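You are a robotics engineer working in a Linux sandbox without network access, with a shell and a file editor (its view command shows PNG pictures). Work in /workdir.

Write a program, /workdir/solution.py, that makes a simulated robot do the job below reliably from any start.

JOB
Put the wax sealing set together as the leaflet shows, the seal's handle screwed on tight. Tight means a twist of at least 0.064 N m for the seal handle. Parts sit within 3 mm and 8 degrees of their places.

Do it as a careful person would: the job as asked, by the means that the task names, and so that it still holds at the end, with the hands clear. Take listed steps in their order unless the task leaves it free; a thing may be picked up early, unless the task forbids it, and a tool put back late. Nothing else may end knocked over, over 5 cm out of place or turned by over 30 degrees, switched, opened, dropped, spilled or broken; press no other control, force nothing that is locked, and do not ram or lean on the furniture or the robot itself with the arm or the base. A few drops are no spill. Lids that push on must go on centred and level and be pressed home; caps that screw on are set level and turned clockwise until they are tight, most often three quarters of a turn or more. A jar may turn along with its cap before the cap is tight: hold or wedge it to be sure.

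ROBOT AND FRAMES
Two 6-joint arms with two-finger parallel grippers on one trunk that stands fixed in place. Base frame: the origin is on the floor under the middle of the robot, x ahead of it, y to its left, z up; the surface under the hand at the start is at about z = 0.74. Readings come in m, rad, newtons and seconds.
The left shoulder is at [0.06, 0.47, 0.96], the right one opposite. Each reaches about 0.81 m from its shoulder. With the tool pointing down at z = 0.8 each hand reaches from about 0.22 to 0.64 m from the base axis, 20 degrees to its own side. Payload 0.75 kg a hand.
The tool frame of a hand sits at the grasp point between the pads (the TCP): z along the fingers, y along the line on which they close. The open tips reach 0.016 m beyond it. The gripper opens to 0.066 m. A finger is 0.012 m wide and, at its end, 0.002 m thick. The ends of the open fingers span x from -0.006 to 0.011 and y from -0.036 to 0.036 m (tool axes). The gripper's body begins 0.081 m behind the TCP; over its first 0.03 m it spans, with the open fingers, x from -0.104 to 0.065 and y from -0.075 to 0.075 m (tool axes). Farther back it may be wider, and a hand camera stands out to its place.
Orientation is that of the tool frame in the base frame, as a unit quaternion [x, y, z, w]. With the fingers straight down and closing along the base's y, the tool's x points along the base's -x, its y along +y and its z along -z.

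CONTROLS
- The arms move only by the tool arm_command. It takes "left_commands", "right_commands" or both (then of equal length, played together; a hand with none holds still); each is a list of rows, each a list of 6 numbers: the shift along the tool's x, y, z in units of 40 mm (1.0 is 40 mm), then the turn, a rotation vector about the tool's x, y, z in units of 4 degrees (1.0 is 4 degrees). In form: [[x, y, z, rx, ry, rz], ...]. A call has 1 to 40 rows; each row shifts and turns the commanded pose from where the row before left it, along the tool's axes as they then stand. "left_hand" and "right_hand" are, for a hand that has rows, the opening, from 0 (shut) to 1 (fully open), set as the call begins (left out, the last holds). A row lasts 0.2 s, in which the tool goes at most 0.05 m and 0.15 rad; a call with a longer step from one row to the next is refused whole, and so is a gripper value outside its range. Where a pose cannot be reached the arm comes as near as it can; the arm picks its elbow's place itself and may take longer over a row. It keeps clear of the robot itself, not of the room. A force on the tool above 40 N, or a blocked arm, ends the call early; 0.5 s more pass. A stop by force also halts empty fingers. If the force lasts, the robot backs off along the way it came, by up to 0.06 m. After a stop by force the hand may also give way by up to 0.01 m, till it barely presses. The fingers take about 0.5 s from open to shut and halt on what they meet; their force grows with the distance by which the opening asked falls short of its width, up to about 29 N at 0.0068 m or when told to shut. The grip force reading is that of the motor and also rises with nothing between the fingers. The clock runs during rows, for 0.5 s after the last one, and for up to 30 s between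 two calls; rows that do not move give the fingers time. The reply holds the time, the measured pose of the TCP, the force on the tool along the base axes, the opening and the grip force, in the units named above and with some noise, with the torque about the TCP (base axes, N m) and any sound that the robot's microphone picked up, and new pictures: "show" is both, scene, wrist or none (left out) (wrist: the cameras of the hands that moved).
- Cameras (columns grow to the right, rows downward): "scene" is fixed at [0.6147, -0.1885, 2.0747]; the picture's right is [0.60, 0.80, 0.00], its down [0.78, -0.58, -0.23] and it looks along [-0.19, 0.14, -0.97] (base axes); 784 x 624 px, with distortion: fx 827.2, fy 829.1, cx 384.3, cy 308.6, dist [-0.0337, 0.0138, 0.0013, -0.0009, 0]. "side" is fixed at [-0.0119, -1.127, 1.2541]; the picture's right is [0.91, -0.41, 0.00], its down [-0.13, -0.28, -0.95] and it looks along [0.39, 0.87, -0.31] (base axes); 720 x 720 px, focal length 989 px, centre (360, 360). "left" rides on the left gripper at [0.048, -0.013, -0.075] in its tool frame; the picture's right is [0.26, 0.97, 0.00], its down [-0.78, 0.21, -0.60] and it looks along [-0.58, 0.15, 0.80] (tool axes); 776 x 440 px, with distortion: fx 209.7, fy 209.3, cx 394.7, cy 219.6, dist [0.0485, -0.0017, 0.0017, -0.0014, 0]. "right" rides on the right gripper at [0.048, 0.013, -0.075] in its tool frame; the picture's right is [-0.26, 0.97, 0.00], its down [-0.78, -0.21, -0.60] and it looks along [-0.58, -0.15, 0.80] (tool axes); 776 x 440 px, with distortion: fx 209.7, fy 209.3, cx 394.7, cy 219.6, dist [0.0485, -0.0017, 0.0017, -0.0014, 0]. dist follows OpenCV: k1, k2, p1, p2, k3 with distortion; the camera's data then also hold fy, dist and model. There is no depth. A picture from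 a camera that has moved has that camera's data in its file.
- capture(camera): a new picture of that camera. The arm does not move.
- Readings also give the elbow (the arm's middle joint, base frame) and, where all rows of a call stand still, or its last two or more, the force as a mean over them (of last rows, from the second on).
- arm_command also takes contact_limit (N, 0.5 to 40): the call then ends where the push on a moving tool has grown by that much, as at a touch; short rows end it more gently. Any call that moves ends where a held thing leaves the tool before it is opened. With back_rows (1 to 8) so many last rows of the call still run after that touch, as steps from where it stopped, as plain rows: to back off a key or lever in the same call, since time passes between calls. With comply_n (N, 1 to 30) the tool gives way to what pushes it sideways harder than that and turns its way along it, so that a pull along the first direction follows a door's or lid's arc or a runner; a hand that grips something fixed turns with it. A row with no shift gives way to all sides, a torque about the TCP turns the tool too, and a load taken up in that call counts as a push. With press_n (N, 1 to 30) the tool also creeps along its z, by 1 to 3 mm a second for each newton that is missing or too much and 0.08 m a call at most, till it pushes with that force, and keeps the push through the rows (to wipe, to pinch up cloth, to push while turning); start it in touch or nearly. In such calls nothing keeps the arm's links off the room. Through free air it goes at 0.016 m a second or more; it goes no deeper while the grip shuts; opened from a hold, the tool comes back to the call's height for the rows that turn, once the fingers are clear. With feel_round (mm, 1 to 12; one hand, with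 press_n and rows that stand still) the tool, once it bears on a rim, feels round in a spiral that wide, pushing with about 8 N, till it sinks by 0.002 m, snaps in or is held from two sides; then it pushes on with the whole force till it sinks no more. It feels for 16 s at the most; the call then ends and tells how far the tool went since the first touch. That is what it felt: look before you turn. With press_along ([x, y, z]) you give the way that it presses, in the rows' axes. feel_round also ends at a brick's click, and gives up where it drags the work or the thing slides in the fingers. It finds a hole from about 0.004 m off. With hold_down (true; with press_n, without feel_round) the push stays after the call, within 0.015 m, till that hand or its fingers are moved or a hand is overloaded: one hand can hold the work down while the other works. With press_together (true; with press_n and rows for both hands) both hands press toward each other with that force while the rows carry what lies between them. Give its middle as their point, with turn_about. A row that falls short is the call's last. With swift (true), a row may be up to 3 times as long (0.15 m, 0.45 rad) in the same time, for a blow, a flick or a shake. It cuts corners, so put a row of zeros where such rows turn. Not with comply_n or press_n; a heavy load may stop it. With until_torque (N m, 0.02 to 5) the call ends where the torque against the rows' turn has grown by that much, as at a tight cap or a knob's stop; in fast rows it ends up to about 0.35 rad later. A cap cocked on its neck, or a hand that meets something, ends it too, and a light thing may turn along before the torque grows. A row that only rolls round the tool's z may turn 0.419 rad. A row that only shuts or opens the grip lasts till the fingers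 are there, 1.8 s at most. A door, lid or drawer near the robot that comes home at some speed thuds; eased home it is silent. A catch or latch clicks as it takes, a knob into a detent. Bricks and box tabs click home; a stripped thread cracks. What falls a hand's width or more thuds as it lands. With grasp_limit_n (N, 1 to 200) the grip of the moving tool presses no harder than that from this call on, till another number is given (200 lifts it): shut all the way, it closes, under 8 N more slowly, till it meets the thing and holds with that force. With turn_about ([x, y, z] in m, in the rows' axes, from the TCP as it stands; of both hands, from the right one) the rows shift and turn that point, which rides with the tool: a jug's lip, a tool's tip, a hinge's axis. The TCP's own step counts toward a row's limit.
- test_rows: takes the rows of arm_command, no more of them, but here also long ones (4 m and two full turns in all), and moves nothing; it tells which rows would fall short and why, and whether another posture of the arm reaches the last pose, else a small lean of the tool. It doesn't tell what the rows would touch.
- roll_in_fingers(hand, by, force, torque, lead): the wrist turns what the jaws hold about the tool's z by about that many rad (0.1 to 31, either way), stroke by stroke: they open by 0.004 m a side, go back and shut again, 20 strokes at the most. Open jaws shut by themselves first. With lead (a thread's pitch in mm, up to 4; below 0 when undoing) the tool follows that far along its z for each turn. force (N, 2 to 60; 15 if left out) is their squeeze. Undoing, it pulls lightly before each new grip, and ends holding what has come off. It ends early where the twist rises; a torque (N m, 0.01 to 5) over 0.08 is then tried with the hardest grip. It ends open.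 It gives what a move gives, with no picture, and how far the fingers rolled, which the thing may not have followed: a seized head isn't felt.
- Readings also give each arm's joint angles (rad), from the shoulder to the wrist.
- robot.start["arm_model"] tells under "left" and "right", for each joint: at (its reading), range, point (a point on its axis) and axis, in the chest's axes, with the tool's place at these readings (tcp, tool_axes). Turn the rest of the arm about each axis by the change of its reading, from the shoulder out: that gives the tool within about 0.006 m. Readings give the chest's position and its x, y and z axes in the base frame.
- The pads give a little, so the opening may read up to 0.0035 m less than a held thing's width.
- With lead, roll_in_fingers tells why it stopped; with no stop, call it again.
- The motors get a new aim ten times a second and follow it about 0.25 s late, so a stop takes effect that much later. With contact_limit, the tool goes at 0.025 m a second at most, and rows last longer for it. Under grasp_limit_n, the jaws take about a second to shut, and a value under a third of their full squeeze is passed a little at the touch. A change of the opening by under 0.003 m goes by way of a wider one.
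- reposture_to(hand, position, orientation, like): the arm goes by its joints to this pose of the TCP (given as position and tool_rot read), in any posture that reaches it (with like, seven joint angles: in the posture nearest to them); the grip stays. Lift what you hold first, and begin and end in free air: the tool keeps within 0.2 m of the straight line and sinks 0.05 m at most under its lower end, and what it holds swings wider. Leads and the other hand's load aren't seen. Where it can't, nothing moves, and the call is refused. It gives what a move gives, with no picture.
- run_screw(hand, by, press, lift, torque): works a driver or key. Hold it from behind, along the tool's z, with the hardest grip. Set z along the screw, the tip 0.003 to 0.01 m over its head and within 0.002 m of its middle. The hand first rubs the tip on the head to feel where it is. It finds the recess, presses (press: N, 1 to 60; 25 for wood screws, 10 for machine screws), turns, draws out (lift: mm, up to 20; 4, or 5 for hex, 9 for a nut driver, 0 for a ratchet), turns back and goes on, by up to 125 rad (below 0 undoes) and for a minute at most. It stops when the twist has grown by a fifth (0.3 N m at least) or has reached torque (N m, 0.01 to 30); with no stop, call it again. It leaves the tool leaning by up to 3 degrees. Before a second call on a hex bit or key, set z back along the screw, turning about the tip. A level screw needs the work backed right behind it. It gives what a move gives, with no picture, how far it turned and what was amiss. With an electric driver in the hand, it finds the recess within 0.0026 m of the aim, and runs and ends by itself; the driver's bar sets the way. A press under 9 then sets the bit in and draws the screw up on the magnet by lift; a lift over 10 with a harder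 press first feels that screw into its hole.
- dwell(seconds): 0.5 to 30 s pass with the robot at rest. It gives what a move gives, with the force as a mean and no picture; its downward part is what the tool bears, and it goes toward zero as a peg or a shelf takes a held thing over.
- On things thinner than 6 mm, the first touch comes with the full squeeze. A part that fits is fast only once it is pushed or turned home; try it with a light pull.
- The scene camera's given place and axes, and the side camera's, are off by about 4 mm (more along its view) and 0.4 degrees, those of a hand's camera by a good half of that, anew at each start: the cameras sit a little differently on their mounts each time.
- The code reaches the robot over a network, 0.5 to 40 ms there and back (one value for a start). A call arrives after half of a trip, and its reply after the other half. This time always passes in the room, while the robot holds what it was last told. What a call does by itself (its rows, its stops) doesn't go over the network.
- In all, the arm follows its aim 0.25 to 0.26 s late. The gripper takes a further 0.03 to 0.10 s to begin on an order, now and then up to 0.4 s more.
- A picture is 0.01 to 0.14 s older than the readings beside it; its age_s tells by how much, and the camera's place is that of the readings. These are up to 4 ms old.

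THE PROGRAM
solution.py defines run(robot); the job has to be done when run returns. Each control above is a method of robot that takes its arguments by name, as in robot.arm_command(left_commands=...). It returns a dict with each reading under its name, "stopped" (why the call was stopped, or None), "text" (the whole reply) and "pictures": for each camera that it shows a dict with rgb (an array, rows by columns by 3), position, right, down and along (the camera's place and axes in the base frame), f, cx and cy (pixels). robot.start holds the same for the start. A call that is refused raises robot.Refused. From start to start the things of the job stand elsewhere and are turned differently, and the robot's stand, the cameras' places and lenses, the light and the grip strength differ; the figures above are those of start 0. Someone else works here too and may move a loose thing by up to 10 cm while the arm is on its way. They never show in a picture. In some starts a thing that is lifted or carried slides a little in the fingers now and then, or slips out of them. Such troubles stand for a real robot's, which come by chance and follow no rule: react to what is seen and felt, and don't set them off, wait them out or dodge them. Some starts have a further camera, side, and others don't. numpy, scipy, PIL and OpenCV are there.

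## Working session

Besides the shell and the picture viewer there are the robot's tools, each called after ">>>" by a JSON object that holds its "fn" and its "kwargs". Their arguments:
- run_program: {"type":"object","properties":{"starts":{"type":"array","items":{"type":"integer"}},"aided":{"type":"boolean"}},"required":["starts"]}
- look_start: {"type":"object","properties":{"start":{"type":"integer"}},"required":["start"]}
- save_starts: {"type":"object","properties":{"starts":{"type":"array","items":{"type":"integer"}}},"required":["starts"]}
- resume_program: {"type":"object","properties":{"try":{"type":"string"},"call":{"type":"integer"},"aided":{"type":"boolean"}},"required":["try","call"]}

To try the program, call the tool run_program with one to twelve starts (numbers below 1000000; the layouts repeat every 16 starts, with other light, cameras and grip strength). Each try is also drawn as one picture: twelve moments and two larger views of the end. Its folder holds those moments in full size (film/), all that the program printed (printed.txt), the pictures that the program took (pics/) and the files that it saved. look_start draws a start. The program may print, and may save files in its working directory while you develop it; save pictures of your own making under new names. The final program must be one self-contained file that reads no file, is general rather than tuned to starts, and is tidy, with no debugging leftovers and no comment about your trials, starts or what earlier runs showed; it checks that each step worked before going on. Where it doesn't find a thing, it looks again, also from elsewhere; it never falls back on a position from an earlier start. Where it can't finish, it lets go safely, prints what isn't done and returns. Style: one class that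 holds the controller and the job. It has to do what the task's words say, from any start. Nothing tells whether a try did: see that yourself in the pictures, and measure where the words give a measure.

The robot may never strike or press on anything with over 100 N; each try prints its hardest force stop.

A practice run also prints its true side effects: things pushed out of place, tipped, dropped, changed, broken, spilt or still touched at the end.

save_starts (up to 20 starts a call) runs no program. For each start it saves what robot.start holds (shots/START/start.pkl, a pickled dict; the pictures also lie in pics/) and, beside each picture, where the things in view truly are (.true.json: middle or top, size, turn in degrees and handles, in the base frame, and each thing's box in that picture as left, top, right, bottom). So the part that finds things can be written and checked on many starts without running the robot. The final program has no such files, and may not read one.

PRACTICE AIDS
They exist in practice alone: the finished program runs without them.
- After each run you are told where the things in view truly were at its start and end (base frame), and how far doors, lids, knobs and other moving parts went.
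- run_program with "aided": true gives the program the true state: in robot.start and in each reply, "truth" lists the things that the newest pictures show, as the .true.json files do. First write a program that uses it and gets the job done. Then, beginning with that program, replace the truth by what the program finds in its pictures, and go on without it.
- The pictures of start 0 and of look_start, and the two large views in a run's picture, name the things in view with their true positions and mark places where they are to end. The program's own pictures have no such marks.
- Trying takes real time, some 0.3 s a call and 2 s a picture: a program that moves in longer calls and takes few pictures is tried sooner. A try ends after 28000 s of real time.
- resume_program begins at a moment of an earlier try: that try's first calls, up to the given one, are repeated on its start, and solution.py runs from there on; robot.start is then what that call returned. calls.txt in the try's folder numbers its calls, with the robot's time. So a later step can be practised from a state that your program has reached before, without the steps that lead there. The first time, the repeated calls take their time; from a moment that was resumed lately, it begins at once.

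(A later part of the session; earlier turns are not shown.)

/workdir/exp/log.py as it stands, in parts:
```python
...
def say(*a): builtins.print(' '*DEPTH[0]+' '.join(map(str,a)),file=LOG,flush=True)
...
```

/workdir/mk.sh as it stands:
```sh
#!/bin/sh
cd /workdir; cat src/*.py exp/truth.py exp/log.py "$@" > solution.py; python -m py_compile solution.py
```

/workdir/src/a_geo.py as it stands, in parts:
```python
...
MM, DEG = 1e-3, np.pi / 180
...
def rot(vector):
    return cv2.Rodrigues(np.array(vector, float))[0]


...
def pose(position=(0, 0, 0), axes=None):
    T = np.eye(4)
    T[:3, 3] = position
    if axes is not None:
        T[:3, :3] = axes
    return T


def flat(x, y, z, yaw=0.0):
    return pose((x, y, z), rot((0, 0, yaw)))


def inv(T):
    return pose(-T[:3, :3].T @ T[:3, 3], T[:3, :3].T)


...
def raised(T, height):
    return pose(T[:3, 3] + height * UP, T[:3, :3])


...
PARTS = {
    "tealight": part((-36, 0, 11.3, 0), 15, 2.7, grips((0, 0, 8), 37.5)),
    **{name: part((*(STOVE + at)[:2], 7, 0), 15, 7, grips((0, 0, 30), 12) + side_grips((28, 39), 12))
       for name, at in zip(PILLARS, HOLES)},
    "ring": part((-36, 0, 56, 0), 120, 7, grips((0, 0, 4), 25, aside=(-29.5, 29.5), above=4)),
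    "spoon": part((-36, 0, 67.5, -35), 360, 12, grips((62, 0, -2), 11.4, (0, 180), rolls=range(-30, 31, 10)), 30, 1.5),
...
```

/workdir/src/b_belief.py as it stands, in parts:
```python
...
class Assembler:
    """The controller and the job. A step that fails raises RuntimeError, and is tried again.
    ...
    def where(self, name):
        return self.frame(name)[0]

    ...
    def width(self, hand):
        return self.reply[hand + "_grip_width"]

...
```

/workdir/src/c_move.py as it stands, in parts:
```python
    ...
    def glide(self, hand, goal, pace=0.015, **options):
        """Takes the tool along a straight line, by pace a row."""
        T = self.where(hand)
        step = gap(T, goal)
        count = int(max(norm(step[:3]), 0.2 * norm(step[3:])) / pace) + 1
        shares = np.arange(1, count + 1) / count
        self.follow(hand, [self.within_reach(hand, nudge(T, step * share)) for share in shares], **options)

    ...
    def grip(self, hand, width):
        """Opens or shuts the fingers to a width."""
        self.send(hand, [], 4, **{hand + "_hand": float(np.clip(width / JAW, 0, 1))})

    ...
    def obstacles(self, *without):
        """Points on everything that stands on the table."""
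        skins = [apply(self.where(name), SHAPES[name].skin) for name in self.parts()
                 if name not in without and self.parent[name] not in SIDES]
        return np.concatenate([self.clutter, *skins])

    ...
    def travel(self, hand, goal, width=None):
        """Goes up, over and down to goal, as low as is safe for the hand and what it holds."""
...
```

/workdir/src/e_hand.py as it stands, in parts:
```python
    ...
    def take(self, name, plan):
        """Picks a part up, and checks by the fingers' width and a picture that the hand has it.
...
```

```bash
cd /workdir && cat src/c_move.py src/d_find.py
```

```text
    # -------------------------------------------------------------- moving

    def send(self, hand, aims, still=0, **options):
        """Plays joint aims as rows."""
        rows, T = [], forward(hand, self.aim[hand])[0]
        for q in aims:
            U = forward(hand, q)[0]
            step = gap(T, U)
            count = int(max(norm(step[:3]) / 0.045, norm(step[3:]) / 0.14)) + 1
            for _ in range(count):
                rows.append((np.r_[step[:3] @ T[:3, :3] / 0.04, step[3:] @ T[:3, :3] / (4 * DEG)] / count).tolist())
                T = nudge(T, step / count)
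            self.aim[hand] = q
        rows += [[0.0] * 6] * still
        for start in range(0, len(rows), 40):
            self.take_reply(self.robot.arm_command(**{hand + "_commands": rows[start:start + 40]}, **options))
            if why := self.reply["stopped"]:
                self.anchor(hand)
                raise RuntimeError(why)

    def take_reply(self, reply):
        self.reply = reply
        for hand in SIDES:
            self.note_joints(hand, self.read_joints(hand))

    def anchor(self, hand):
        """After a stop the commanded pose is unknown: commands the pose where the arm stands."""
        self.aim[hand] = self.joints[hand] + self.lag[hand]
        T = forward(hand, self.aim[hand])[0]
        self.take_reply(self.robot.reposture_to(hand=hand, position=T[:3, 3].tolist(),
                                                orientation=Rotation.from_matrix(T[:3, :3]).as_quat().tolist()))

    def follow(self, hand, path, still=0, push=0.0, since=None, **options):
        """Goes through these joint readings, leading each joint by its friction, and pushing down by so many newtons.

        A first row takes up the friction, where the arm stands or at the readings since. With a push the shoulder
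        is led up only where it plainly has to rise. Without one, the lag and the shoulder's friction are learned
        from where the arm comes to rest.
        """
        aims, last = [], self.joints[hand] if since is None else since
        for q in path:
            change = q - last + np.array([0, 0.25e-3, 0, 0, 0, 0]) * push
            self.way[hand] = np.where(np.abs(change) > 2e-4, np.sign(change), self.way[hand])
            load = push * jacobian(hand, q, apply(forward(hand, q)[0], TIP))[2]
            lead = self.lag[hand] + self.friction[hand] * self.way[hand] - load / STIFFNESS
            aims += [last + lead] * (len(path) > 1 and not aims) + [q + lead]
            last = q
        self.send(hand, aims, still, **options)
        if not push:
            short = 0.8 * (last - self.joints[hand])
            friction, way = self.friction[hand], self.way[hand]
            wider = np.clip(friction[1] + short[1] * way[1] / 2, 0.01, 0.028) - friction[1]
            friction[1] += wider
            short[1] -= wider * way[1]
            self.lag[hand] = np.clip(self.lag[hand] + short, SAG - MOST_LAG, SAG + MOST_LAG)

    def readings_for(self, hand, T):
        """What the joints read when the tool truly is at T."""
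        return backward(hand, T @ inv(self.local[hand])) - self.offset[hand]

    def glide(self, hand, goal, pace=0.015, **options):
        """Takes the tool along a straight line, by pace a row."""
        T = self.where(hand)
        step = gap(T, goal)
        count = int(max(norm(step[:3]), 0.2 * norm(step[3:])) / pace) + 1
        shares = np.arange(1, count + 1) / count
        self.follow(hand, [self.within_reach(hand, nudge(T, step * share)) for share in shares], **options)

    def miss(self, hand, goal, point):
        """The step that takes a point of the tool to where it is with the tool at goal."""
        return gap(self.where(hand) @ pose(point), goal @ pose(point))

    def creep(self, hand, miss, point):
        """One small step by miss at a point of the tool, sparing the shoulder a reversal where it can."""
        weights = 1 / np.array([0.3 * MM] * 2 + [1.5 * MM] + [0.5 * DEG] * 3)
        q = self.joints[hand]
        J = jacobian(hand, q + self.offset[hand], apply(self.where(hand), point)) * weights[:, None]
        for _ in range(2):
            step = np.linalg.solve(J.T @ J + np.eye(6) / 0.02 ** 2, J.T @ (miss * weights))
            J = J * ((step * self.way[hand] > 0) | (np.abs(step) > 0.3 * FRICTION))
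        if step[2] < 0 and q[2] + step[2] < STRETCHED:
            raise RuntimeError(f"the {hand} arm is at the end of its reach")
        self.follow(hand, [q + step])

    def settle(self, hand, goal, point=TIP, across=0.6, height=2.0, turn=1.0):
        """Creeps until a point of the tool is within these bounds (mm, degrees) of its place at goal."""
        for _ in range(8):
            miss = self.miss(hand, goal, point)
            if norm(miss[:2]) < across * MM and abs(miss[2]) < height * MM and norm(miss[3:]) < turn * DEG:
                break
            self.creep(hand, 0.7 * miss, point)

    def grip(self, hand, width):
        """Opens or shuts the fingers to a width."""
        self.send(hand, [], 4, **{hand + "_hand": float(np.clip(width / JAW, 0, 1))})

    # -------------------------------------------------------------- keeping clear

    def held(self, hand):
        return next((name for name in self.parts() if self.parent[name] == hand), None)

    def obstacles(self, *without):
        """Points on everything that stands on the table."""
        skins = [apply(self.where(name), SHAPES[name].skin) for name in self.parts()
                 if name not in without and self.parent[name] not in SIDES]
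        return np.concatenate([self.clutter, *skins])

    def room(self, T, width, obstacles):
        """How far the hand at T keeps from the obstacles, the table and the leaflet, beyond a margin."""
        corners = np.concatenate([both_fingers(FINGER, width).reshape(-1, 3), HOUSING.reshape(-1, 3)])
        points = apply(T, corners)
        behind = (self.leaflet - points[:, 0]) * np.cos(LEAFLET_LEAN) + (points[:, 2] - TABLE) * np.sin(LEAFLET_LEAN)
        room = np.min(np.minimum(points[:, 2] - TABLE, behind - 4 * MM) - 0.06 * norm(corners - TIP))
        near = apply(inv(T), obstacles[norm(obstacles - T[:3, 3]) < 0.2])
        return min(room, np.min(-depth_in_hand(near, width) - 0.06 * norm(near - TIP), initial=1.0))

    def travel(self, hand, goal, width=None):
        """Goes up, over and down to goal, as low as is safe for the hand and what it holds."""
        name, obstacles = self.held(hand), self.obstacles()
        start, wide = self.where(hand), max(self.width(hand), width or 0)

        def clear(q):
            T = forward(hand, q + self.offset[hand])[0]
            room = self.room(T, wide, obstacles)
            if name:
                U = T @ self.local[name]
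                room = min(room, apply(U, SHAPES[name].skin)[:, 2].min() - TABLE - 0.01,
                           -depth_in(SHAPES[name], apply(inv(U), obstacles)).max())
            return room

        ways = []
        for level in min(start[2, 3], goal[2, 3]) + np.arange(0, 0.2, 0.012):
            ends = [self.within_reach(hand, raised(T, max(0, level - T[2, 3]))) for T in (start, goal)]
            count = int(np.max(np.abs(ends[1] - ends[0]) / [0.04, 0.04, 0.08, 0.1, 0.1, 0.13])) + 2
            ways.append((min(map(clear, np.linspace(*ends, 2 * count))), level, ends, count))
            if ways[-1][0] > CLEARANCE:
                break
        _, level, path, count = max(ways, key=lambda way: way[0])
        if level > start[2, 3] + 0.003:
            self.glide(hand, raised(start, level - start[2, 3]))
        opening = {} if width is None else {hand + "_hand": min(width / JAW, 1.0)}
        ease = np.sin(np.linspace(0, np.pi / 2, int(1.3 * count) + 1)[1:]) ** 2
        self.follow(hand, path[0] + ease[:, None] * (path[-1] - path[0]), 1, **opening)
        if level > goal[2, 3] + 0.003:
            self.glide(hand, goal, still=1)

    def within_reach(self, hand, T):
        """The joint readings for T, drawn in toward the shoulder if the arm would be stretched."""
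        out = (T[:3, 3] - HAND * T[:3, 2] - shoulder(hand)) * [1, 1, 0]
        for _ in range(30):
            q = self.readings_for(hand, T)
            if q[2] >= STRETCHED:
                break
            T = nudge(T, np.r_[-0.002 * unit(out), 0, 0, 0])
        return q

    def strain(self, hand, T, margin=0.0):
        """How awkward poses are for an arm: very much so within margin of a joint's end, and infinite out of reach."""
        q = self.readings_for(hand, T)
        strain = (np.maximum([0, 0, 1, 0, 0.6, 0] - q, 0) ** 2 @ [0, 0, 6, 0, 3, 0] + q ** 2 @ [0, 0, 0, 0.25, 0, 0.06]
                  + 1.5 * (np.pi - tilt_of(T)) ** 2)
        slack = np.minimum((q - LOW) * [1, 1, 1, 1, 2, 1], 10 * (HIGH - q)).min(-1)
        return np.where(slack < 0, np.inf, strain + AWKWARD * (slack < margin))

    def park(self, hand, ahead=0.26):
        """Takes a hand out of the other's way and out of the scene camera's view of the work."""
        tip = (0.38, 0.3 * SIDES[hand], 0.87) if self.held(hand) else (ahead, (0.72 - ahead) * SIDES[hand], 0.97)
        goal = pointing(tip, (ahead - 0.22) * SIDES[hand], 0)
        if norm(self.where(hand)[:3, 3] - goal[:3, 3]) > 0.06:
            self.travel(hand, goal)

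    def view_from(self, hand, point, distance):
        """Brings a hand's camera to bear on a point about that far beyond the fingertips; gives whether it could."""
        self.park(OTHER[hand])
        obstacles = self.obstacles()
        for away, lean in product(distance + np.array([0, 0.04, 0.08]), np.arange(5, 60, 5) * DEG):
            T = pointing(point, bearing(hand, point), lean) @ pose((-0.02, 0, -away))
            if self.strain(hand, T) < np.inf and self.room(T, JAW, obstacles) > 0.03:
                self.travel(hand, T, None if self.held(hand) else JAW)
                return True
        return False

    # -------------------------------------------------------------- finding things

    def riders(self, name):
        return [other for other in self.parts() if self.parent[other] == name]

    def fit_at(self, view, name, T, doubt):
        """Fits a thing that rests near T to the picture; None if too little of it would show."""
        back = inv(self.where(view.camera))
        turn, rows = np.kron(np.eye(2), back[:3, :3]), self.edges_of(view, name, T)
        if len(rows) >= 12:
            return locate(view, back @ T, rows, turn @ doubt @ turn.T, self.rng)

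    def rate(self, view, top, name, T, doubt=RESTING):
        """How well a thing at T fits the picture by its edges and its colour, from 0 to 1."""
        fit = self.fit_at(view, name, T, doubt)
        if fit is None or fit.share < (FOUND if view.camera == "scene" else PLAIN * FAINT.get(name, 1)):
            return 0.0
        T, look = self.where(view.camera) @ fit.pose, LOOKS[name]
        pixels = np.rint(project(top, apply(inv(top.given) @ T, look.patches))).astype(int)
        column, row = np.clip(pixels, 0, np.array(EXTENT) - 1).T
        patches = apply(T, look.patches)
        if any(depth_in(SHAPES[other], apply(inv(self.where(other)), patches)).max() > -MM
               for other in set(self.parts()) - self.lost - {name}):
            return 0.0
        misses = sum(other == name and norm(at - patches.mean(0)[:2]) < 0.015 for other, at in self.missed)
        return fit.share ** 2 * np.sqrt(tinted(top.colours[row, column], look.tint).mean()) * 0.75 ** misses

    def come_to_rest(self, name, T, eye):
        """How a part that shows from eye as if it lay on the table at T lies on the things there, if any."""
        others = [(SHAPES[other], inv(self.where(other))) for other in set(self.parts()) - self.lost - {name}
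                  if norm(self.where(other)[:3, 3] - T[:3, 3]) < 0.2]
        centre, heights = LOOKS[name].patches.mean(0), np.arange(0, 76, 2) * MM
        ray = eye - apply(T, centre)
        for step in range(4):
            skin, middle = apply(T, SHAPES[name].skin), apply(T, centre)
            columns = skin[:, None] * [1, 1, 0] + (TABLE + heights[:, None] + 2 * MM) * UP
            solid = np.zeros(columns.shape[:2], bool)
            for body, back in others:
                solid |= depth_in(body, apply(back, columns)) > MM
            if not step and not solid.any():
                return None
            floor, arms = TABLE + (solid * (heights + 4 * MM)).max(1), (skin - middle)[:, [1, 0]] * [1, -1]
            lift, *tilts = linprog([1] + [MM] * 4, -np.c_[np.ones(len(skin)), arms, -arms], skin[:, 2] - floor,
                                   bounds=[(None, None)] + [(0, 0.25)] * 4).x
            turn = rot((tilts[0] - tilts[2], tilts[1] - tilts[3], 0))
            T = pose(middle + lift * ray / ray[2], turn) @ pose(-middle) @ T
        return T

    def odds(self, name, T):
        """How likely a thing is to be at T: near where it left the hand, or else not far from the board."""
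        at = apply(T, LOOKS[name].patches.mean(0))[:2]
        if name in self.left_at:
            return np.interp(norm(at - self.left_at[name][:2]), (0.12, 0.3), (1.6, 0))
        away = 0 if name == "board" or "board" in self.lost else norm(at - self.where("board")[:2, 3])
        return np.interp(away, (0.3, 0.42), (1, 0.5))

    def resting_places(self, view, top, name):
        """Where a thing may lie, on the table or on other things, as odds, parent, pose and doubt."""
        for rest in LOOKS[name].rests:
            doubt = RESTING + (tilt_of(rest) > DEG) * spread(0.5, 1) + (tilt_of(rest) > 1) * spread((3, 3, 0), 0)
            places = likely_places(top, name, rest, CORNER[0] if name == "board" else self.leaflet)
            if name in RODS and name in self.left_at and tilt_of(rest) < DEG:
                places = standing_places(view, inv(self.where(view.camera)), name, self.left_at[name], self.leaflet)
            for T in places:
                if name == "board" and self.riders(name) and T[:3, 0] @ self.where(name)[:3, 0] < 0:
                    T = T @ flat(0, 0, 0, np.pi)
                odds = self.odds(name, T)
                if odds and name in PARTS and (U := self.come_to_rest(name, T, top.given[:3, 3])) is not None:
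                    yield 0.6 * odds, None, U, doubt + spread((1, 1, 3), 4)
                    odds *= 0.5
                if odds:
                    yield odds, None, T, doubt

    def own_places(self, name):
        """The places made for a part that it may be in, or have tipped from, given like resting places."""
        if name in PILLARS and "rack" not in self.lost:
            for hole in RACK_HOLES:
                yield 1.7, "rack", hole, spread(0.4, 0.7)
        if name in self.left_at and norm((self.where("board") @ PARTS[name].seats[0])[:3, 3] - self.left_at[name]) < 0.04:
            seat, yaw = PARTS[name].seats[0], yaw_of(self.relative(name, "board")[0])
            for turn in range(0, 360, 4 if name == "spoon" else 360):
                yield 1.3, "board", flat(*seat[:3, 3], yaw + turn * DEG), spread(1, 2)
            for turn in range(-30, 31, 5) if name == "spoon" else ():
                yield 1.2, None, self.where("board") @ seat @ flat(0, 0, 0, turn * DEG) @ TIPPED_SPOON, spread(2, 4)

    def spot(self, view, top, name):
        """Seeks a thing anywhere on the table and takes it into the belief; gives whether it is found."""
        merit = 0.3 if name in self.lost else max(0.3, 1.3 * self.rate(view, top, name, self.where(name)))
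        rated = [(odds * self.rate(view, top, name, self.where(parent) @ T, RESTING if parent else doubt),
                  parent, T, doubt)
                 for odds, parent, T, doubt in [*self.own_places(name), *self.resting_places(view, top, name)]]
        score, parent, T, doubt = max(rated, key=lambda place: place[0], default=[0] * 4)
        if score <= merit:
            return False
        self.suppose(name, parent, T, doubt + (parent is None) * spread((30, 30, 0), (0, 0, 20)))
        if parent == "board":
            self.doubted.add(name)
        elif parent is None:
            fit = self.fit_at(view, name, T, doubt)
            self.correct(name, view.camera, fit.pose, fit.information)
            self.loosen(name, 0.3 * doubt)
        if name == "head":
            self.turn_head(view)
        return True

    def map_table(self, top):
        """Notes the other things on the table, and the table's own extent."""
        points = on_table(*np.meshgrid(*map(np.arange, EXTENT)))
        bare = (tinted(cv2.blur(top.colours, (3, 3)), BARE) > 0.3) & (points[..., 0] < self.leaflet - 0.004)
        bare = cv2.morphologyEx(np.uint8(bare & (top.masked == 0)), cv2.MORPH_OPEN, np.ones((5, 5)))
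        regions = cv2.findContours(bare, cv2.RETR_EXTERNAL, cv2.CHAIN_APPROX_SIMPLE)[0]
        table = cv2.fillConvexPoly(0 * bare, cv2.convexHull(max(regions, key=cv2.contourArea)), 1)
        inside = cv2.distanceTransform(table, cv2.DIST_L2, 3) * GRAIN
        for name in set(self.parts()) - self.lost:
            mask_hull(top, apply(inv(top.given) @ self.where(name), SHAPES[name].skin), 4)
        other = np.uint8((inside > 0.01) & (bare == 0) & (top.masked == 0))
        other = cv2.morphologyEx(other, cv2.MORPH_OPEN, np.ones((5, 5)))
        self.clutter = lifted(points[::3, ::3][other[::3, ::3] > 0], top.given[:3, 3], 0.024)
        self.ground = points[::10, ::10][inside[::10, ::10] > 0.035]

    def review(self, camera):
        """Checks the loose things against a new picture and seeks those that are lost or have moved."""
        view = self.capture(camera)
        seen = self.take_in(view)
        top = overhead(view, self.where(view.camera))
        for name in LOOKS:
            moved = (camera == "scene" and name not in [*seen, *self.left_at] and self.parent.get(name, name) is None
                     and len(self.edges_of(view, name)) > 20)
            if (name in self.lost or moved) and self.spot(view, top, name):
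                self.lost.discard(name)
                if name == "board" and camera == "scene" and not len(self.ground):
                    self.leaflet = leaflet_foot(top, self.where(name))
        if camera == "scene" and "board" not in self.lost and not any(map(self.held, SIDES)):
            self.map_table(top)

    def search_near(self, hand, x, y):
        """Seeks the lost things about a point on the table with a hand's camera."""
        point = np.array([x, y, TABLE])
        if self.lost and self.view_from(hand, point - 0.06 * heading(bearing(hand, point)), 0.16):
            self.review(hand)

    def survey(self):
        """Finds what is lost: where a hand last had it, with the scene camera, with the arms elsewhere, and all over."""
        for x, y, _ in [self.left_at[name] for name in sorted(self.lost & set(self.left_at))]:
            for hand in sorted(SIDES, key=lambda hand: -SIDES[hand] * y):
                self.search_near(hand, x, y)
        for ahead in (0.26, 0.12):
            for hand in SIDES:
                self.park(hand, ahead)
            self.review("scene")
            if not self.lost:
                return
            self.left_at = {name: at for name, at in self.left_at.items() if name not in self.lost}
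        for behind, y in product((0.08, 0.2), (0.24, 0.08, -0.08, -0.24)):
            self.search_near("left" if y > 0 else "right", self.leaflet - behind, y)
        if self.lost:
            raise RuntimeError("cannot find: " + ", ".join(sorted(self.lost)))

    def align(self, hand):
        """Learns an arm's errors from what its camera shows of the board and the rack."""
        seen = []
        for name, distance in [("board", 0.13), ("rack", 0.1), ("board", 0.18), ("rack", 0.16)]:
            if len(seen) < 2 and self.view_from(hand, self.where(name)[:3, 3], distance):
                seen += {name} & set(self.look(hand))
        if not seen:
            raise RuntimeError(f"the {hand} hand's camera does not find the board")
        self.aligned.add(hand)
```

```bash
cd /workdir && cat src/e_hand.py src/f_job.py
```

```text
    # -------------------------------------------------------------- taking and putting

    def blindness(self, hand, T, point):
        """A cost for the seated spoon's standing between a point and the camera of a hand at T."""
        if not self.seated("spoon"):
            return 0.0
        sight = point + np.linspace(0.3, 1, 12)[:, None] * (apply(T, MOUNTS[hand][:3, 3]) - point)
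        return 3 * max(0, 1 + depth_in(SHAPES["spoon"], apply(inv(self.where("spoon")), sight)).max() / 0.024)

    def plan(self, name, start, ends):
        """The easiest hand, grasp and end for taking a part from start (None: as it is held) to one of the ends."""
        kind, obstacles, cramps = PARTS[name], self.obstacles(name), {}
        hands, grasps, widths, costs = SIDES, kind.grasps, kind.widths, kind.costs
        if start is None:
            hands, grasps = [self.parent[name]], inv(self.local[name])[None]
            widths, costs = [self.width(hands[0])], 0

        def cramp(T, width):
            key = (np.round(T, 3) + 0).tobytes(), width
            if key not in cramps:
                room = self.room(T, width, obstacles)
                cramps[key] = np.inf if room < -2.5 * MM else max(0, 1 - room / (2 * MM)) ** 2
            return cramps[key]

        best = SimpleNamespace(cost=np.inf)
        for hand, turn in product(hands, [pose()] if start is None else labellings(name, start)):
            strains = costs + self.strain(hand, ends[:, None] @ grasps, 0.06 * (start is not None))
            if start is not None:
                strains = strains + self.strain(hand, start @ turn @ grasps, 0.06)
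            for end, k in zip(*np.unravel_index(np.argsort(strains, None), strains.shape)):
                cost = strains[end, k]
                if cost >= best.cost:
                    break
                if start is not None:
                    cost += cramp(start @ turn @ grasps[k], widths[k] + PLAY)
                if cost < best.cost:
                    cost += cramp(ends[end] @ grasps[k], widths[k] + RELEASE)
                    cost += (name != "spoon") * self.blindness(hand, ends[end] @ grasps[k], ends[end, :3, 3])
                if cost < best.cost:
                    best = SimpleNamespace(cost=cost, hand=hand, grasp=grasps[k], width=widths[k], end=end, turn=turn)
        return best

    def plan_stopover(self, name, start, rests=None):
        """The easiest plan by way of a place on the bare table, where the part is set down and taken anew."""
        rests, turns = rests or LOOKS[name].rests[:2], inv(PARTS[name].seats[0]) @ PARTS[name].seats
        others, ground = cKDTree(self.obstacles(name)[:, :2]), cKDTree(self.ground[:, :2])
        middle = self.ground[np.abs(self.ground[:, 1]) < 0.25]
        best, tried = SimpleNamespace(cost=np.inf), 0
        for point in self.rng.permutation(np.repeat(middle, 4, 0)):
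            place = flat(*point, self.rng.uniform(0, 2 * np.pi)) @ rests[tried % len(rests)]
            skin = apply(place, SHAPES[name].skin)[:, :2]
            if tried >= 30 * len(rests) + 150 / len(turns):
                break
            if others.query(skin)[0].min() > 0.012 and ground.query(skin)[0].max() < 0.025:
                tried += 1
                plan = self.plan(name, start, place @ turns)
                if plan.cost < best.cost:
                    plan.place = place @ turns[plan.end]
                    onward = self.plan(name, place, self.where("board") @ PARTS[name].seats).cost
                    plan.cost += min(onward, 50) if start is None or tilt_of(start) > 10 * DEG else onward
                    plan.cost += WOBBLY * (name in PILLARS and tilt_of(place) < DEG)
                    best = min(best, plan, key=lambda plan: plan.cost)
        return best

    def holds(self, hand, name):
        return self.width(hand) > 0.5 * MM and np.abs(self.width(hand) + MM - PARTS[name].widths).min() < 0.005

    def take(self, name, plan):
        """Picks a part up, and checks by the fingers' width and a picture that the hand has it.

        Gives False, with the hand still clear, if a closer look shows that the plan does not fit.
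        """
        self.relabel(name, plan.turn)
        hand, grasp, planned = plan.hand, plan.grasp, self.where(name) @ plan.grasp

        def goal(height=0.0):
            return raised(self.where(name) @ grasp, height)

        def plan_fits():
            self.look(hand, name)
            return norm(gap(planned, goal()) * [1, 1, 1, 0.06, 0.06, 0.06]) < 0.012

        over = apply(self.where(name), SHAPES[name].skin)[:, 2].max() - apply(goal(), TIP)[2]
        self.park(OTHER[hand])
        self.travel(hand, goal(over + 0.03), JAW)
        self.loosen(name, spread((0.5, 0.5, 0), (0, 0, 1)))
        if not plan_fits():
            return False
        self.glide(hand, goal(over + 0.008), still=1, **{hand + "_hand": min((plan.width + PLAY) / JAW, 1.0)})
        if not plan_fits():
            return False
        self.glide(hand, goal(0.004), 0.006)
        self.look(hand)
        self.settle(hand, goal(), across=0.8, height=1.3)
        holder = self.parent[name]
        self.attach(name, hand)
        self.fumbles = 0
        if holder:
            self.loosen(holder, spread((2, 2, 0), (0, 0, 1.5)))
        self.grip(hand, 0)
        self.local[name][1, 3] -= apply(self.local[name] @ grasp, TIP)[1]
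        self.loosen(name, spread(1, 2.5))
        if not self.holds(hand, name):
            raise self.loss("missed by the fingers", name)
        self.glide(hand, raised(self.where(hand), 0.02), 0.006)
        self.look(hand, name)
        return True

    def offset_under(self, name):
        """Half of how far the tops of the parts that this one fits onto stand off their places on the board."""
        tops = [apply(self.local[other], SHAPES[other].high * UP) - PARTS[other].seats[0, :3, 3]
                for other in UNDER.get(name, ())]
        return np.mean(tops or [0 * UP], 0) * [0.5, 0.5, 0]

    def sink(self, hand, goal, point, entry, across):
        """Lowers a held part in small steps, only while it is in line, until it is down or something bears it."""
        owed, free = 0.0, (self.lag[hand].copy(), self.friction[hand].copy())
        for _ in range(26):
            miss = self.miss(hand, goal, point)
            height = -miss[2]
            if height < -0.7 * MM:
                break
            lined = norm(miss[:2]) < across * MM or height < entry - 1.5 * MM
            miss = 0.7 * miss
            miss[2] = -2.2 * MM if lined else min(0, entry + 2 * MM - height)
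            self.creep(hand, miss, point)
            went = height + self.miss(hand, goal, point)[2]
            owed = max(0, owed - miss[2] - went) * (1 if went < MM and height - went < entry + 2 * MM else 0.5)
            if owed < 2 * MM:
                free = self.lag[hand].copy(), self.friction[hand].copy()
            borne = height < 0.8 * MM or self.reply[hand + "_contact_force"][2] > 7
            if owed > 9 * MM or (went < 0.3 * MM and owed > 3 * MM and borne):
                break
        self.lag[hand], self.friction[hand] = free

    def put(self, name, parent, seat):
        """Sets the held part on a seat in the parent's frame, trying again where it catches, and lets go."""
        hand, needed = self.parent[name], [name, parent] if parent else []
        entry, across = (PARTS[name].entry, 0.6) if parent else (0.0, 3)
        aside, short = 0 * UP, PARTS[name].short

        def goal(height=0.0):
            shift = aside + self.offset_under(name) if parent else aside
            return raised(self.where(parent) @ pose(shift) @ seat, height) @ inv(self.local[name])

        def mark():
            return apply(self.local[name], PARTS[name].mark)

        def check(doubt=NO_DOUBT):
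            """Looks, and gives the part's height over its seat."""
            self.loosen(name, doubt)
            self.look(hand, *needed, wanted=[name])
            return -self.miss(hand, goal(), mark())[2]

        self.park(OTHER[hand])
        self.travel(hand, goal(entry + 0.018))
        height = check(spread(0.5, 1.5))
        for aside in np.r_[np.zeros((2, 3)), circle(0.8 * MM, 0, 4)]:
            if height < entry + 0.003:
                self.glide(hand, raised(self.where(hand), entry + 0.01 - height), 0.005)
                check(spread(0.3, 0.7))
            if self.strain(hand, goal(entry + 0.003)) == np.inf:
                raise RuntimeError(f"the {name} does not reach its place as it is held")
            self.glide(hand, goal(entry + 0.008), 0.005)
            check()
            self.settle(hand, goal(entry + 0.003), mark(), across)
            check()
            for _ in range(2):
                self.sink(hand, goal(short), mark(), entry, across)
                height = check(spread(0.5, 1))
                if not 2.1 * MM < height < entry - 1.5 * MM:
                    break
            down = height < max(2.1 * MM, entry / 2.5)
            if down or not parent:
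                break
        if height > entry + (-1.5 * MM if parent and name in RODS else 0.007):
            raise RuntimeError(f"the {name} does not come down to its place")
        self.follow(hand, [self.joints[hand]])
        self.release(name, parent)
        if down and parent:
            self.local[name] = flat(*seat[:3, 3], yaw_of(self.local[name]))
        self.grip(hand, self.width(hand) + RELEASE)
        self.lift_clear(hand, name)
        self.look(hand, name)

    def release(self, name, parent):
        """Takes a part to have left the hand."""
        self.attach(name, parent)
        self.loosen(name, spread(1, 2))
        self.left_at[name] = self.where(name)[:3, 3]

    def lift_clear(self, hand, name):
        top = apply(self.where(name), SHAPES[name].skin)[:, 2].max()
        height = max(0.02, top + 0.015 - apply(self.where(hand), TIP)[2])
        self.lag[hand] = SAG.copy()
        self.glide(hand, raised(self.where(hand), height), 0.008, still=1)

    def set_down(self, name):
        """Puts a held part on the bare table: the way it rests there, or else the way it hangs in the hand."""
        hanging = pointing(0 * UP, 0, 0) @ self.local[name]
        lowest = min(0, apply(hanging, SHAPES[name].skin)[:, 2].min())
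        for rests in (None, [raised(hanging, 0.004 - lowest)]):
            if (plan := self.plan_stopover(name, None, rests)).cost < np.inf:
                return self.put(name, None, plan.place)
        raise RuntimeError(f"there is no place to set the {name} down")

    # -------------------------------------------------------------- screwing

    def plan_strokes(self):
        """The hand, its grasp and its azimuths, in clockwise order, for the widest stroke about the handle."""
        at, obstacles, options = self.where("handle")[:3, 3], self.obstacles("handle"), []
        for hand, lean in product(SIDES, np.arange(0, 56, 5) * DEG):
            grasp = pointing(KNOB, 0, lean) @ pose(TIP - PAD)
            azimuths = bearing(hand, at) + np.arange(90, -91, -5) * DEG
            poses = np.array([flat(*at, azimuth) @ grasp for azimuth in azimuths])
            clear = [self.room(T, STROKE_OPENING, obstacles) > 0 for T in poses]
            free = (self.strain(hand, poses, 0.17) < AWKWARD) & clear
            for run in np.split(azimuths[free], np.flatnonzero(np.diff(np.flatnonzero(free)) > 1) + 1):
                options.append((len(run) * (np.cos(lean) - 0.3), hand, grasp, run))
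        _, hand, grasp, azimuths = max(options, key=lambda option: option[0])
        if len(azimuths) < 7:
            raise RuntimeError("no hand can turn the handle")
        return hand, grasp, azimuths

    def stroke(self, hand, steps, stride):
        """Grips the handle and turns it clockwise by steps of 5 degrees; gives whether it gets firm.

        The hand bears down until the fingers are open, so that it cannot lift the head out of its shallow pocket.
        """
        start, axis, lag = self.where(hand), pose(self.where("handle")[:3, 3]), self.lag[hand].copy()
        self.grip(hand, 0)
        if not self.holds(hand, "handle"):
            raise RuntimeError("the fingers have missed the handle")
        made, twist, push = 0, 0.0, PRESS
        while made < steps and twist < FIRM_TWIST:
            turns = range(made, min(steps, made + (stride if twist < FIRM_TWIST / 2 else 1)) + 1)
            goals = np.array([axis @ flat(0, 0, 0, -5 * DEG * k) @ inv(axis) @ start for k in turns])
            since, *path = self.readings_for(hand, goals)
            self.follow(hand, path, push=push, since=since)
            push = np.clip(push + 0.3 * (PRESS - self.reply[hand + "_contact_force"][2]), PRESS, 3 * PRESS)
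            made, T = turns[-1], self.where(hand)
            twist = -forward(hand, self.joints[hand])[0][:3, 2] @ self.reply[hand + "_ft_torque"] - ROLL_FRICTION
            if twist < FIRM_TWIST / 2:
                miss = self.miss(hand, goals[-1], PAD) * [1, 1, 0, 1, 1, 1]
                self.lag[hand] += 0.6 * np.linalg.solve(jacobian(hand, self.joints[hand], apply(T, PAD)), miss)
        self.turned += 5 * DEG * made
        self.lag[hand] = lag
        self.follow(hand, [self.joints[hand]], push=push - PRESS + 1)
        self.grip(hand, STROKE_OPENING)
        return twist >= FIRM_TWIST

    def screw(self):
        """Turns the handle down stroke by stroke, until two strokes in a row find it firm on the head."""
        hand, grasp, azimuths = self.plan_strokes()
        firm = 0

        def goal(azimuth):
            return flat(*self.where("handle")[:3, 3], azimuth) @ grasp

        self.park(OTHER[hand])
        self.travel(hand, raised(goal(azimuths[0]), 0.04), STROKE_OPENING)
        self.look(hand, "handle", "board")
        self.glide(hand, raised(goal(azimuths[0]), 0.003), 0.006)
        self.look(hand, "handle", "board")
        ahead = azimuths
        while not self.tight:
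            if not self.seated("handle") or not self.seated("head"):
                raise RuntimeError("the seal has left its place")
            if firm > 3 or self.turned > 14 * np.pi:
                raise RuntimeError("the handle does not screw down")
            self.settle(hand, goal(ahead[0]), PAD, across=1, height=3, turn=2)
            board, low = self.where("board"), self.local["handle"][2, 3] < HANDLE_HOME + 1.9 * MM
            firm = firm + 1 if self.stroke(hand, len(ahead) - 1, 1 if firm else 2 if low else 3) else 0
            self.loosen("handle", spread((0.4, 0.4, 0.7), 0.5))
            self.loosen("board", spread((1.5, 1.5, 0), (0, 0, 3)))
            ahead = azimuths[len(azimuths) // 3:][:9] if firm else azimuths
            now = np.argmin([norm(gap(self.where(hand), goal(azimuth))[3:]) for azimuth in azimuths])
            shares = np.linspace(0, 1, int(abs(ahead[0] - azimuths[now]) / (6 * DEG)) + 3)[1:]
            back = [raised(goal(azimuths[now] + s * (ahead[0] - azimuths[now])), 0.03 * s * (1 - s)) for s in shares]
            self.follow(hand, [self.readings_for(hand, T) for T in back], 1)
            self.look(hand, "handle", "board")
            firm += wrap(yaw_of(board) - yaw_of(self.where("board"))) > 5 * DEG
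            self.tight = firm >= 2 and (self.local["handle"][2, 3] < HANDLE_HOME + 1.9 * MM or self.turned > 7 * np.pi)
        self.lift_clear(hand, "handle")
        self.doubted = set(PARTS)

    # -------------------------------------------------------------- the job

    def seated(self, name):
        """Whether a part is believed to sit in its place on the board."""
        if name in self.lost or self.parent[name] != "board":
            return False
        kind = PARTS[name]
        off = inv(kind.seats[0]) @ self.local[name]
        lowest = HANDLE_HOME - kind.seats[0, 2, 3] if name == "handle" else 0
        return (norm(off[:2, 3]) < 3.2 * MM and lowest - 3 * MM < off[2, 3] < 2.4 * MM and tilt_of(off) < 4 * DEG
                and (kind.turns < 20 * DEG or abs(wrap(yaw_of(off), kind.turns)) < 6 * DEG))

    def undone(self):
        """The parts that are not in their places, in the leaflet's order; the farthest pillar goes first."""
        if "board" not in self.local:
            return list(PARTS)
        board = self.where("board")
        pillars = sorted(PILLARS, key=lambda name: -(board @ PARTS[name].seats[0])[0, 3])
        return [name for name in ("tealight", *pillars, "ring", "spoon", "head", "handle") if not self.seated(name)]

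    def fit(self, name):
        """Brings a part to its place on the board, or a stage nearer where no hand can do that in one go."""
        seats = PARTS[name].seats
        if self.parent[name] not in SIDES:
            plan = self.plan(name, self.where(name), self.where("board") @ seats)
            if plan.cost > 2.5 and (stopover := self.plan_stopover(name, self.where(name))).cost + 0.5 < plan.cost:
                if self.take(name, stopover):
                    self.put(name, None, stopover.place)
                return
            if plan.cost == np.inf:
                raise self.loss("out of the hands' reach", name)
            if not self.take(name, plan):
                return
        plan = self.plan(name, None, self.where("board") @ seats)
        if plan.cost == np.inf or self.fumbles >= 2:
            return self.set_down(name)
        self.put(name, "board", seats[plan.end])
        if name == "handle":
            self.turned, self.tight = 0.0, False
        elif self.seated(name):
            self.suppose(name, "board", flat(*seats[0, :3, 3], yaw_of(self.local[name])), spread((0.4, 0.4, 0.15), 0.7))

    def inspect(self):
        """Looks the work over, from both sides if need be; a part that plainly is not in its place counts as lost.

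        A part that another one covers is judged by that one.
        """
        unseen = {name for name in self.doubted if self.seated(name) and not (name in COVER and self.seated(COVER[name]))}
        for name in unseen:
            self.loosen(name, spread((0.5, 0.5, 0.1), 1))
        self.doubted = set()
        for hand in SIDES:
            if unseen and self.view_from(hand, raised(self.where("board"), 0.03)[:3, 3], 0.09):
                unseen -= set(self.look(hand, "board", wanted=unseen))
        self.lost |= unseen & self.doubted
        self.doubted = set()

    def recover(self):
        """After a failed step: frees the hands of what they do not really hold, lifts them, and looks anew."""
        for hand in SIDES:
            self.lag[hand] = SAG.copy()
            if (name := self.held(hand)) and not self.holds(hand, name):
                self.release(name, None)
                self.lost.add(name)
            elif name:
                self.lost.discard(name)
                self.fumbles += 1
            if not self.held(hand) and self.width(hand) < JAW - RELEASE:
                self.grip(hand, self.width(hand) + RELEASE)
            if (height := TABLE + 0.11 - apply(self.where(hand), TIP)[2]) > 0:
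                self.glide(hand, raised(self.where(hand), height), 0.01)
        self.survey()

    def advance(self):
        """Does the next thing that the job needs."""
        undone = self.undone()
        if self.lost:
            self.survey()
        elif hands := [hand for hand in SIDES if hand not in self.aligned]:
            self.align(hands[0])
        elif spare := [name for name in map(self.held, SIDES) if name and name not in undone[:1]]:
            self.set_down(spare[0])
        elif self.doubted and not any(map(self.held, SIDES)):
            self.inspect()
        elif undone:
            self.fit(undone[0])
        else:
            self.screw()

    def run(self):
        """Goes on step by step until the job is done, or until the troubles are too many or repeat."""
        failed, troubles = False, []
        for _ in range(60):
            done = self.tight and not (failed or self.lost or self.doubted or self.undone())
            if done or len(troubles) > 12 or troubles[-4:] == troubles[-1:] * 4 != []:
                break
            try:
                self.recover() if failed else self.advance()
                failed = False
            except (RuntimeError, ValueError, self.robot.Refused) as trouble:
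                print("Step failed:", trouble)
                failed, troubles = True, troubles + [str(trouble)]
        self.finish()

    def finish(self):
        """Lets go of what is still held, takes the hands away and tells what is not done."""
        for hand in SIDES:
            try:
                if name := self.held(hand):
                    self.set_down(name)
                self.park(hand)
            except (RuntimeError, ValueError, self.robot.Refused) as trouble:
                print(f"The {hand} hand could not withdraw:", trouble)
        undone = self.undone() + ["tightening the handle"] * (not self.tight)
        print("Not done: " + ", ".join(undone) if undone else "The set is together and the handle is tight.")


def run(robot):
    Assembler(robot).run()
```

```bash
cd /workdir && cat exp/log.py exp/truth.py exp/tip.py exp/drop2.py brief.py ed.py
```

```text
# ---- development logging
import pickle,functools,time,copy,traceback,builtins
np.set_printoptions(precision=1,suppress=True,linewidth=200)
LOG=open('log.txt','w'); DEPTH=[0]; NP=[0]; CALLS=[0]; REC=[]; NOTES=[]; T0=time.time(); SIM=[0]
def say(*a): builtins.print(' '*DEPTH[0]+' '.join(map(str,a)),file=LOG,flush=True)
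def print(*a): builtins.print(*a,f'[P{NP[0]}]'); say('PRINT',*a)
def mmdeg(g): return np.array(g)*([1e3]*3+[57.3]*3)
def short(a):
    if isinstance(a,np.ndarray) and a.shape==(4,4): return str(a[:3,3]*1e3)+f'/{np.degrees(yaw_of(a)):.0f}/{np.degrees(tilt_of(a)):.0f}'
    if isinstance(a,np.ndarray): return str(a*1e3) if a.size<7 else f'..{len(a)}'
    if isinstance(a,float): return f'{a:.4g}'
    if isinstance(a,dict): return ' '.join(f'{k}={short(v)}' for k,v in a.items())
    if isinstance(a,SimpleNamespace): return '..' if hasattr(a,'rgb') else short(vars(a))
    if isinstance(a,(list,tuple)): return '..' if len(a)>3 else ','.join(map(short,a))
    return str(a)
def traced(name):
    f=getattr(Assembler,name)
    def g(s,*a,**k):
        say(f'>{name}',*map(short,a),short(k),f'#{CALLS[0]} t{SIM[0]:.0f}/{time.time()-T0:.0f}'); DEPTH[0]+=1
        try: r=f(s,*a,**k)
        finally: DEPTH[0]-=1
        if r is not None: say(f'<{name}',short(r))
        return r
    setattr(Assembler,name,g)
def overlay(A,view,k=2):
    im=cv2.resize(view.rgb,None,fx=k,fy=k,interpolation=cv2.INTER_CUBIC); back=inv(A.where(view.camera))
    for n in A.parts():
        for p in project(view,apply(back@A.where(n),A.edges_of(view,n)[::2,0])): cv2.circle(im,tuple(np.int32(((p+.5)*k-.5)*16)),12,(0,255,255),-1,cv2.LINE_AA,4)
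    return im if view.camera=='scene' else im[::-1,::-1]
class Spy:
    def __init__(s,r): s.r=r; s.start=r.start; s.truth=None; s.Refused=r.Refused
    def __getattr__(s,n):
        def f(**k):
            rep=getattr(s.r,n)(**k); CALLS[0]+=1; SIM[0]=rep.get('time',SIM[0])
            if rep.get('truth'): s.truth=rep['truth']
            if rep.get('stopped'): say('STOPPED',rep['stopped'])
            for l in rep['text'].split('\n'):
                if l.strip() and not l.startswith(('time','left_','right_','chest','truth','left joints allow','right joints allow')) and n!='capture': say('TEXT',l[:300])
            return rep
        return f
_take_in=Assembler.take_in; _measure=Assembler.measure; _accept=Assembler.accept; _send=Assembler.send; _creep=Assembler.creep; _spot=Assembler.spot; _follow=Assembler.follow; _plan=Assembler.plan; _init=Assembler.__init__; _finish=Assembler.finish
def tag(name): return name[:3]+(name[-1] if name[-1].isdigit() else "")
def measure(s,view,name,rows,extra=NO_DOUBT):
    r=_measure(s,view,name,rows,extra); NOTES.append((f'{tag(name)}/{len(rows)}:' if extra is NO_DOUBT else '+')+f'{r.share*100:.0f}'); return r
def accept(s,view,name,fit):
    d=gap(s.relative(name,view.camera)[0],fit.pose); _accept(s,view,name,fit)
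    if norm(d[:3])>2.5*MM or fit.extra.any(): NOTES.append(f'({norm(d[:3])*1e3:.0f}mm{"W" if fit.extra.any() else ""})')
def state_of(s):
    state={k:copy.deepcopy(v) for k,v in vars(s).items() if k not in('robot','view','reply')}; state['reply']={k:v for k,v in s.reply.items() if k!='pictures'}; return state
def brief(T): return f'{T[:3,3]*1e3} ax{np.degrees(T[:2,2])} yaw{np.degrees(yaw_of(T)):.1f}'
def take_in(s,view,needed=()):
    NP[0]+=1
    pickle.dump((state_of(s),{**{k:(cv2.imencode('.png',v)[1] if k in('rgb','masked') else v) for k,v in vars(view).items() if k not in('tones','maps')},'needed':needed,'truth':s.robot.truth}),open(f'p{NP[0]:03d}.pkl','wb'))
    r=_take_in(s,view,needed)
    say(f'P{NP[0]} #{CALLS[0]}',' '.join(NOTES).replace(' +','+').replace(' (','(')); NOTES.clear()
    h=view.camera.split()[0]; n=s.held(h) if h in SIDES else None
    if n: say('  held',n,brief(s.local[n]),'on board',brief(inv(s.where('board'))@s.where(n)),'w',s.width(h))
    for n in needed:
        if s.parent[n]=='board': say('  ',n,'on board',brief(s.local[n]),f'board {brief(s.where("board"))}' if n=='handle' else '')
    return r
def send(s,hand,aims,*a,**k):
    try: return _send(s,hand,aims,*a,**k)
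    finally: REC.append((CALLS[0],hand,s.aim[hand].copy(),s.joints[hand].copy(),{k:v for k,v in s.reply.items() if k.startswith(hand)}))
def creep(s,hand,miss,point,*a,**k):
    p=apply(s.where(hand),point); r=_creep(s,hand,miss,point,*a,**k); R=s.reply
    say('c',miss[:3]*1e3,'went',(apply(s.where(hand),point)-p)*1e3,'F',np.array(R[hand+'_contact_force'])); return r
def follow(s,hand,path,still=0,push=0.,**k):
    _follow(s,hand,path,still,push,**k)
    if push:
        R=s.reply; T=forward(hand,s.joints[hand])[0]
        say('s',mmdeg(gap(T@pose(PAD),forward(hand,path[-1])[0]@pose(PAD))),'Fz',R[hand+'_contact_force'][2],'Tz %.0f'%(np.array(R[hand+'_ft_torque'])@T[:3,2]*1e3),'w',R[hand+'_grip_width'])
def spot(s,view,top,name):
    r=_spot(s,view,top,name); say('spot',name,r and (s.parent[name],brief(s.where(name)))); return r
def plan(s,name,start,ends):
    r=_plan(s,name,start,ends)
    if DEPTH[0]<2: say('plan',name,short(r))
    return r
def init(s,robot): _init(s,Spy(robot))
def finish(s):
    _finish(s); pickle.dump(REC,open('log.pkl','wb')); pickle.dump(state_of(s),open('end.pkl','wb')); say('END',SIM[0],time.time()-T0)
Assembler.measure=measure; Assembler.accept=accept; Assembler.take_in=take_in; Assembler.send=send; Assembler.creep=creep; Assembler.spot=spot; Assembler.follow=follow; Assembler.plan=plan; Assembler.__init__=init; Assembler.finish=finish
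for n in 'take put sink settle screw plan_stopover plan_strokes survey fit stroke anchor recover align inspect set_down travel'.split(): traced(n)
_advance=Assembler.advance
def advance(s):
    if SIM[0]>CAP: s.finish(); raise SystemExit('time cap')
    if s.doubted: say('doubted',sorted(s.doubted))
    _advance(s)
Assembler.advance=advance
_run=run; CAP=1700
def run(robot):
    try: _run(robot)
    except SystemExit: print('CAP')

NAMES={'sealing set board':'board','tealight':'tealight','stove pillar':'pillar','stove ring':'ring','melting spoon':'spoon','square seal head':'head','seal handle':'handle','pillar rack':'rack'}
def world(truth,raw=False):
    W={}; k=0
    for t in truth:
        n=NAMES.get(t['name'])
        if not n: continue
        T=flat(*t['centre'][:2],t['foot_top_z'][0],np.radians(t['yaw']))
        if n=='spoon': T[2,3]=0.755; T=T@pose((-0.0395,0,0))@pose(axes=rot((0,6.5*DEG,0)))
        if n=='pillar': k+=1; n=f'pillar {k}'; T[2,3]=.7447
        W[n]=(flat(*t['centre'],np.radians(t['yaw'])),t['tilt']) if raw else T
    return W
def seed(A,truth,noise=0,rng=None):
    for n,T in world(truth).items():
        if noise: T=nudge(T,rng.normal(size=6)*[noise*MM,noise*MM,0,0,0,noise*DEG])
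        A.suppose(n,None,T,spread((2.5,2.5,.4 if n=='spoon' or n in PILLARS else .05),(1,1,3) if n=='spoon' else (.5,.5,1) if n in PILLARS else (.02,.02,3)))

_rel=Assembler.release
PARTS['spoon'].short=0.009
def _release(self,name,parent):
    if name=='spoon' and parent: PARTS['spoon'].short=0.0015
    return _rel(self,name,parent)
Assembler.release=_release
_sink=Assembler.sink
def _sink2(self,hand,goal,point,entry,across):
    return _sink(self,hand,goal,point,entry,across)
_put=Assembler.put
def _put2(self,name,parent,seat):
    if name=='spoon' and parent and PARTS['spoon'].short>0.005:
        hand=self.parent[name]; self.park(OTHER[hand])
        goal=lambda h: raised(self.where(parent)@seat,h)@inv(self.local[name])
        self.travel(hand,goal(.03)); self.look(hand,name,parent); self.glide(hand,goal(.015),.005); self.look(hand,name,parent)
        self.settle(hand,goal(.008),self.local[name][:3,3],.8,1); self.release(name,parent)
        self.local[name]=seat.copy(); self.grip(hand,self.width(hand)+RELEASE); self.lift_clear(hand,name); self.look(hand,name); return
    return _put(self,name,parent,seat)
Assembler.put=_put2


# ---- practice: let each of these parts fall once somewhere on its way
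_travel=Assembler.travel; DROPPED=set(); RNG=np.random.default_rng(int(time.time()*1e3)%100000)
ONLY=('tealight','ring','spoon','head','handle'); CAP=2200
def travel(s,hand,goal,width=None):
    n=s.held(hand)
    if n and n.startswith(ONLY) and n not in DROPPED:
        DROPPED.add(n); T=s.where(hand); far=RNG.choice([0,.1,.4,.7])
        U=raised(nudge(T,gap(T,goal)*far),0); U[2,3]=max(T[2,3]+.02,U[2,3]+far*.05)
        _travel(s,hand,U)
        s.send(hand,[s.readings_for(hand,nudge(s.where(hand),np.r_[RNG.normal(size=2)*.01,.02,0,0,0]))],**{hand+'_hand':min(1,(s.width(hand)+.004)/JAW)})
        s.grip(hand,0)
        raise RuntimeError(f'DROP {n} {far}')
    return _travel(s,hand,goal,width)
Assembler.travel=travel
import sys,re,glob
for d in sys.argv[1:]:
  for f in sorted(glob.glob(f'runs/{d}*/log.txt')):
    out=[]
    for l in open(f):
        s=l.strip(); t=re.search(r' t(\d+)/',s)
        if s.startswith('>fit'): w=s.split(); out.append(f' {w[1][:3]}{w[2] if w[2].isdigit() else ""}@{t[1]}')
        elif s.startswith('>take'): out.append(re.search(r'hand=(.)',s)[1]+str(180-int(re.search(r'grasp=\[[^\]]*\]/-?\d+/(\d+)',s)[1])))
        elif s.startswith('<take False'): out.append('*')
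        elif s.startswith('>put') and 'None' in s: out.append('_T')
        elif s.startswith('>sink'): out.append('.')
        elif s.startswith('<settle False'): out.append('~')
        elif s.startswith('>screw'): out.append(f' screw@{t[1]}')
        elif s.startswith('<plan_strokes'): out.append(s[14]+str(180-int(s.split('/')[-1].split(',')[0]))+'x'+s.split('..')[-1]+':')
        elif s.startswith('<stroke'): out.append('F' if 'True' in s else '-')
        elif s.startswith('>inspect'): out.append(' I')
        elif s.startswith('doubted'): out.append(' ?'+','.join(x[:3] for x in eval(s[8:])) if len(s)<60 else '')
        elif s.startswith('>survey'): out.append(' S')
        elif s.startswith('PRINT Step'): out.append(' !'+s[19:][-24:]+'!')
        elif s.startswith('END'): out.append(' END '+s.split()[1].split('.')[0])
    print(f.split('/')[1].replace('start',''),''.join(out))
G,S,B,C,D,H,J=['/workdir/src/'+x for x in('a_geo.py','a_scene.py','b_belief.py','c_move.py','d_find.py','e_hand.py','f_job.py')]
def sub(f,a,b,n=1):
    s=open(f).read(); assert s.count(a)>=1,(f,a); assert n==0 or s.count(a)==n,(f,a,s.count(a)); open(f,'w').write(s.replace(a,b))
def between(f,a,b,new):
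    s=open(f).read(); i=s.index(a); j=s.index(b,i) if b else len(s); open(f,'w').write(s[:i]+new+s[j:])
```

```bash
cd /workdir && cat > exp/tumble.py <<'EOF'


# ---- practice: leave the head on its side or let it fall tilted, then see whether it gets to its pocket
_undone=Assembler.undone; _adv=Assembler.advance; DONE=[]; RNG=np.random.default_rng(int(time.time()*1e3)%100000); CAP=900
def undone(s):
    u=[n for n in _undone(s) if n=='head']
    s.tight=not u; return u
def advance(s):
    if not DONE and not s.lost and len(s.aligned)==2:
        best=SimpleNamespace(cost=np.inf); others=cKDTree(s.obstacles('head')[:,:2]); turns=inv(PARTS['head'].seats[0])@PARTS['head'].seats
        pitch=RNG.choice([70,90,90,100]); height=RNG.choice([.016,.03,.05])
        for p in RNG.permutation(s.ground)[:200]:
            if others.query(p[:2])[0]>.04 and abs(p[1])<.25:
                place=flat(*p,RNG.uniform(0,6.28))@pose((0,0,height),rot((0,pitch*DEG,0)))
                plan=s.plan('head',s.where('head'),place@turns)
                if plan.cost<best.cost: best=plan; best.place=place@turns[plan.end]
        say('tumble',pitch,height,best.cost)
        if s.take('head',best):
            DONE.append(1); h=best.hand
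            s.travel(h,best.place@inv(s.local['head']))
            s.grip(h,s.width(h)+.012); s.glide(h,raised(s.where(h),.06)); s.grip(h,0)
            raise RuntimeError(f'DROP {pitch} {height}')
        return
    _adv(s)
Assembler.undone=undone; Assembler.advance=advance
EOF
./mk.sh exp/tumble.py
```

```text
(no output)
```

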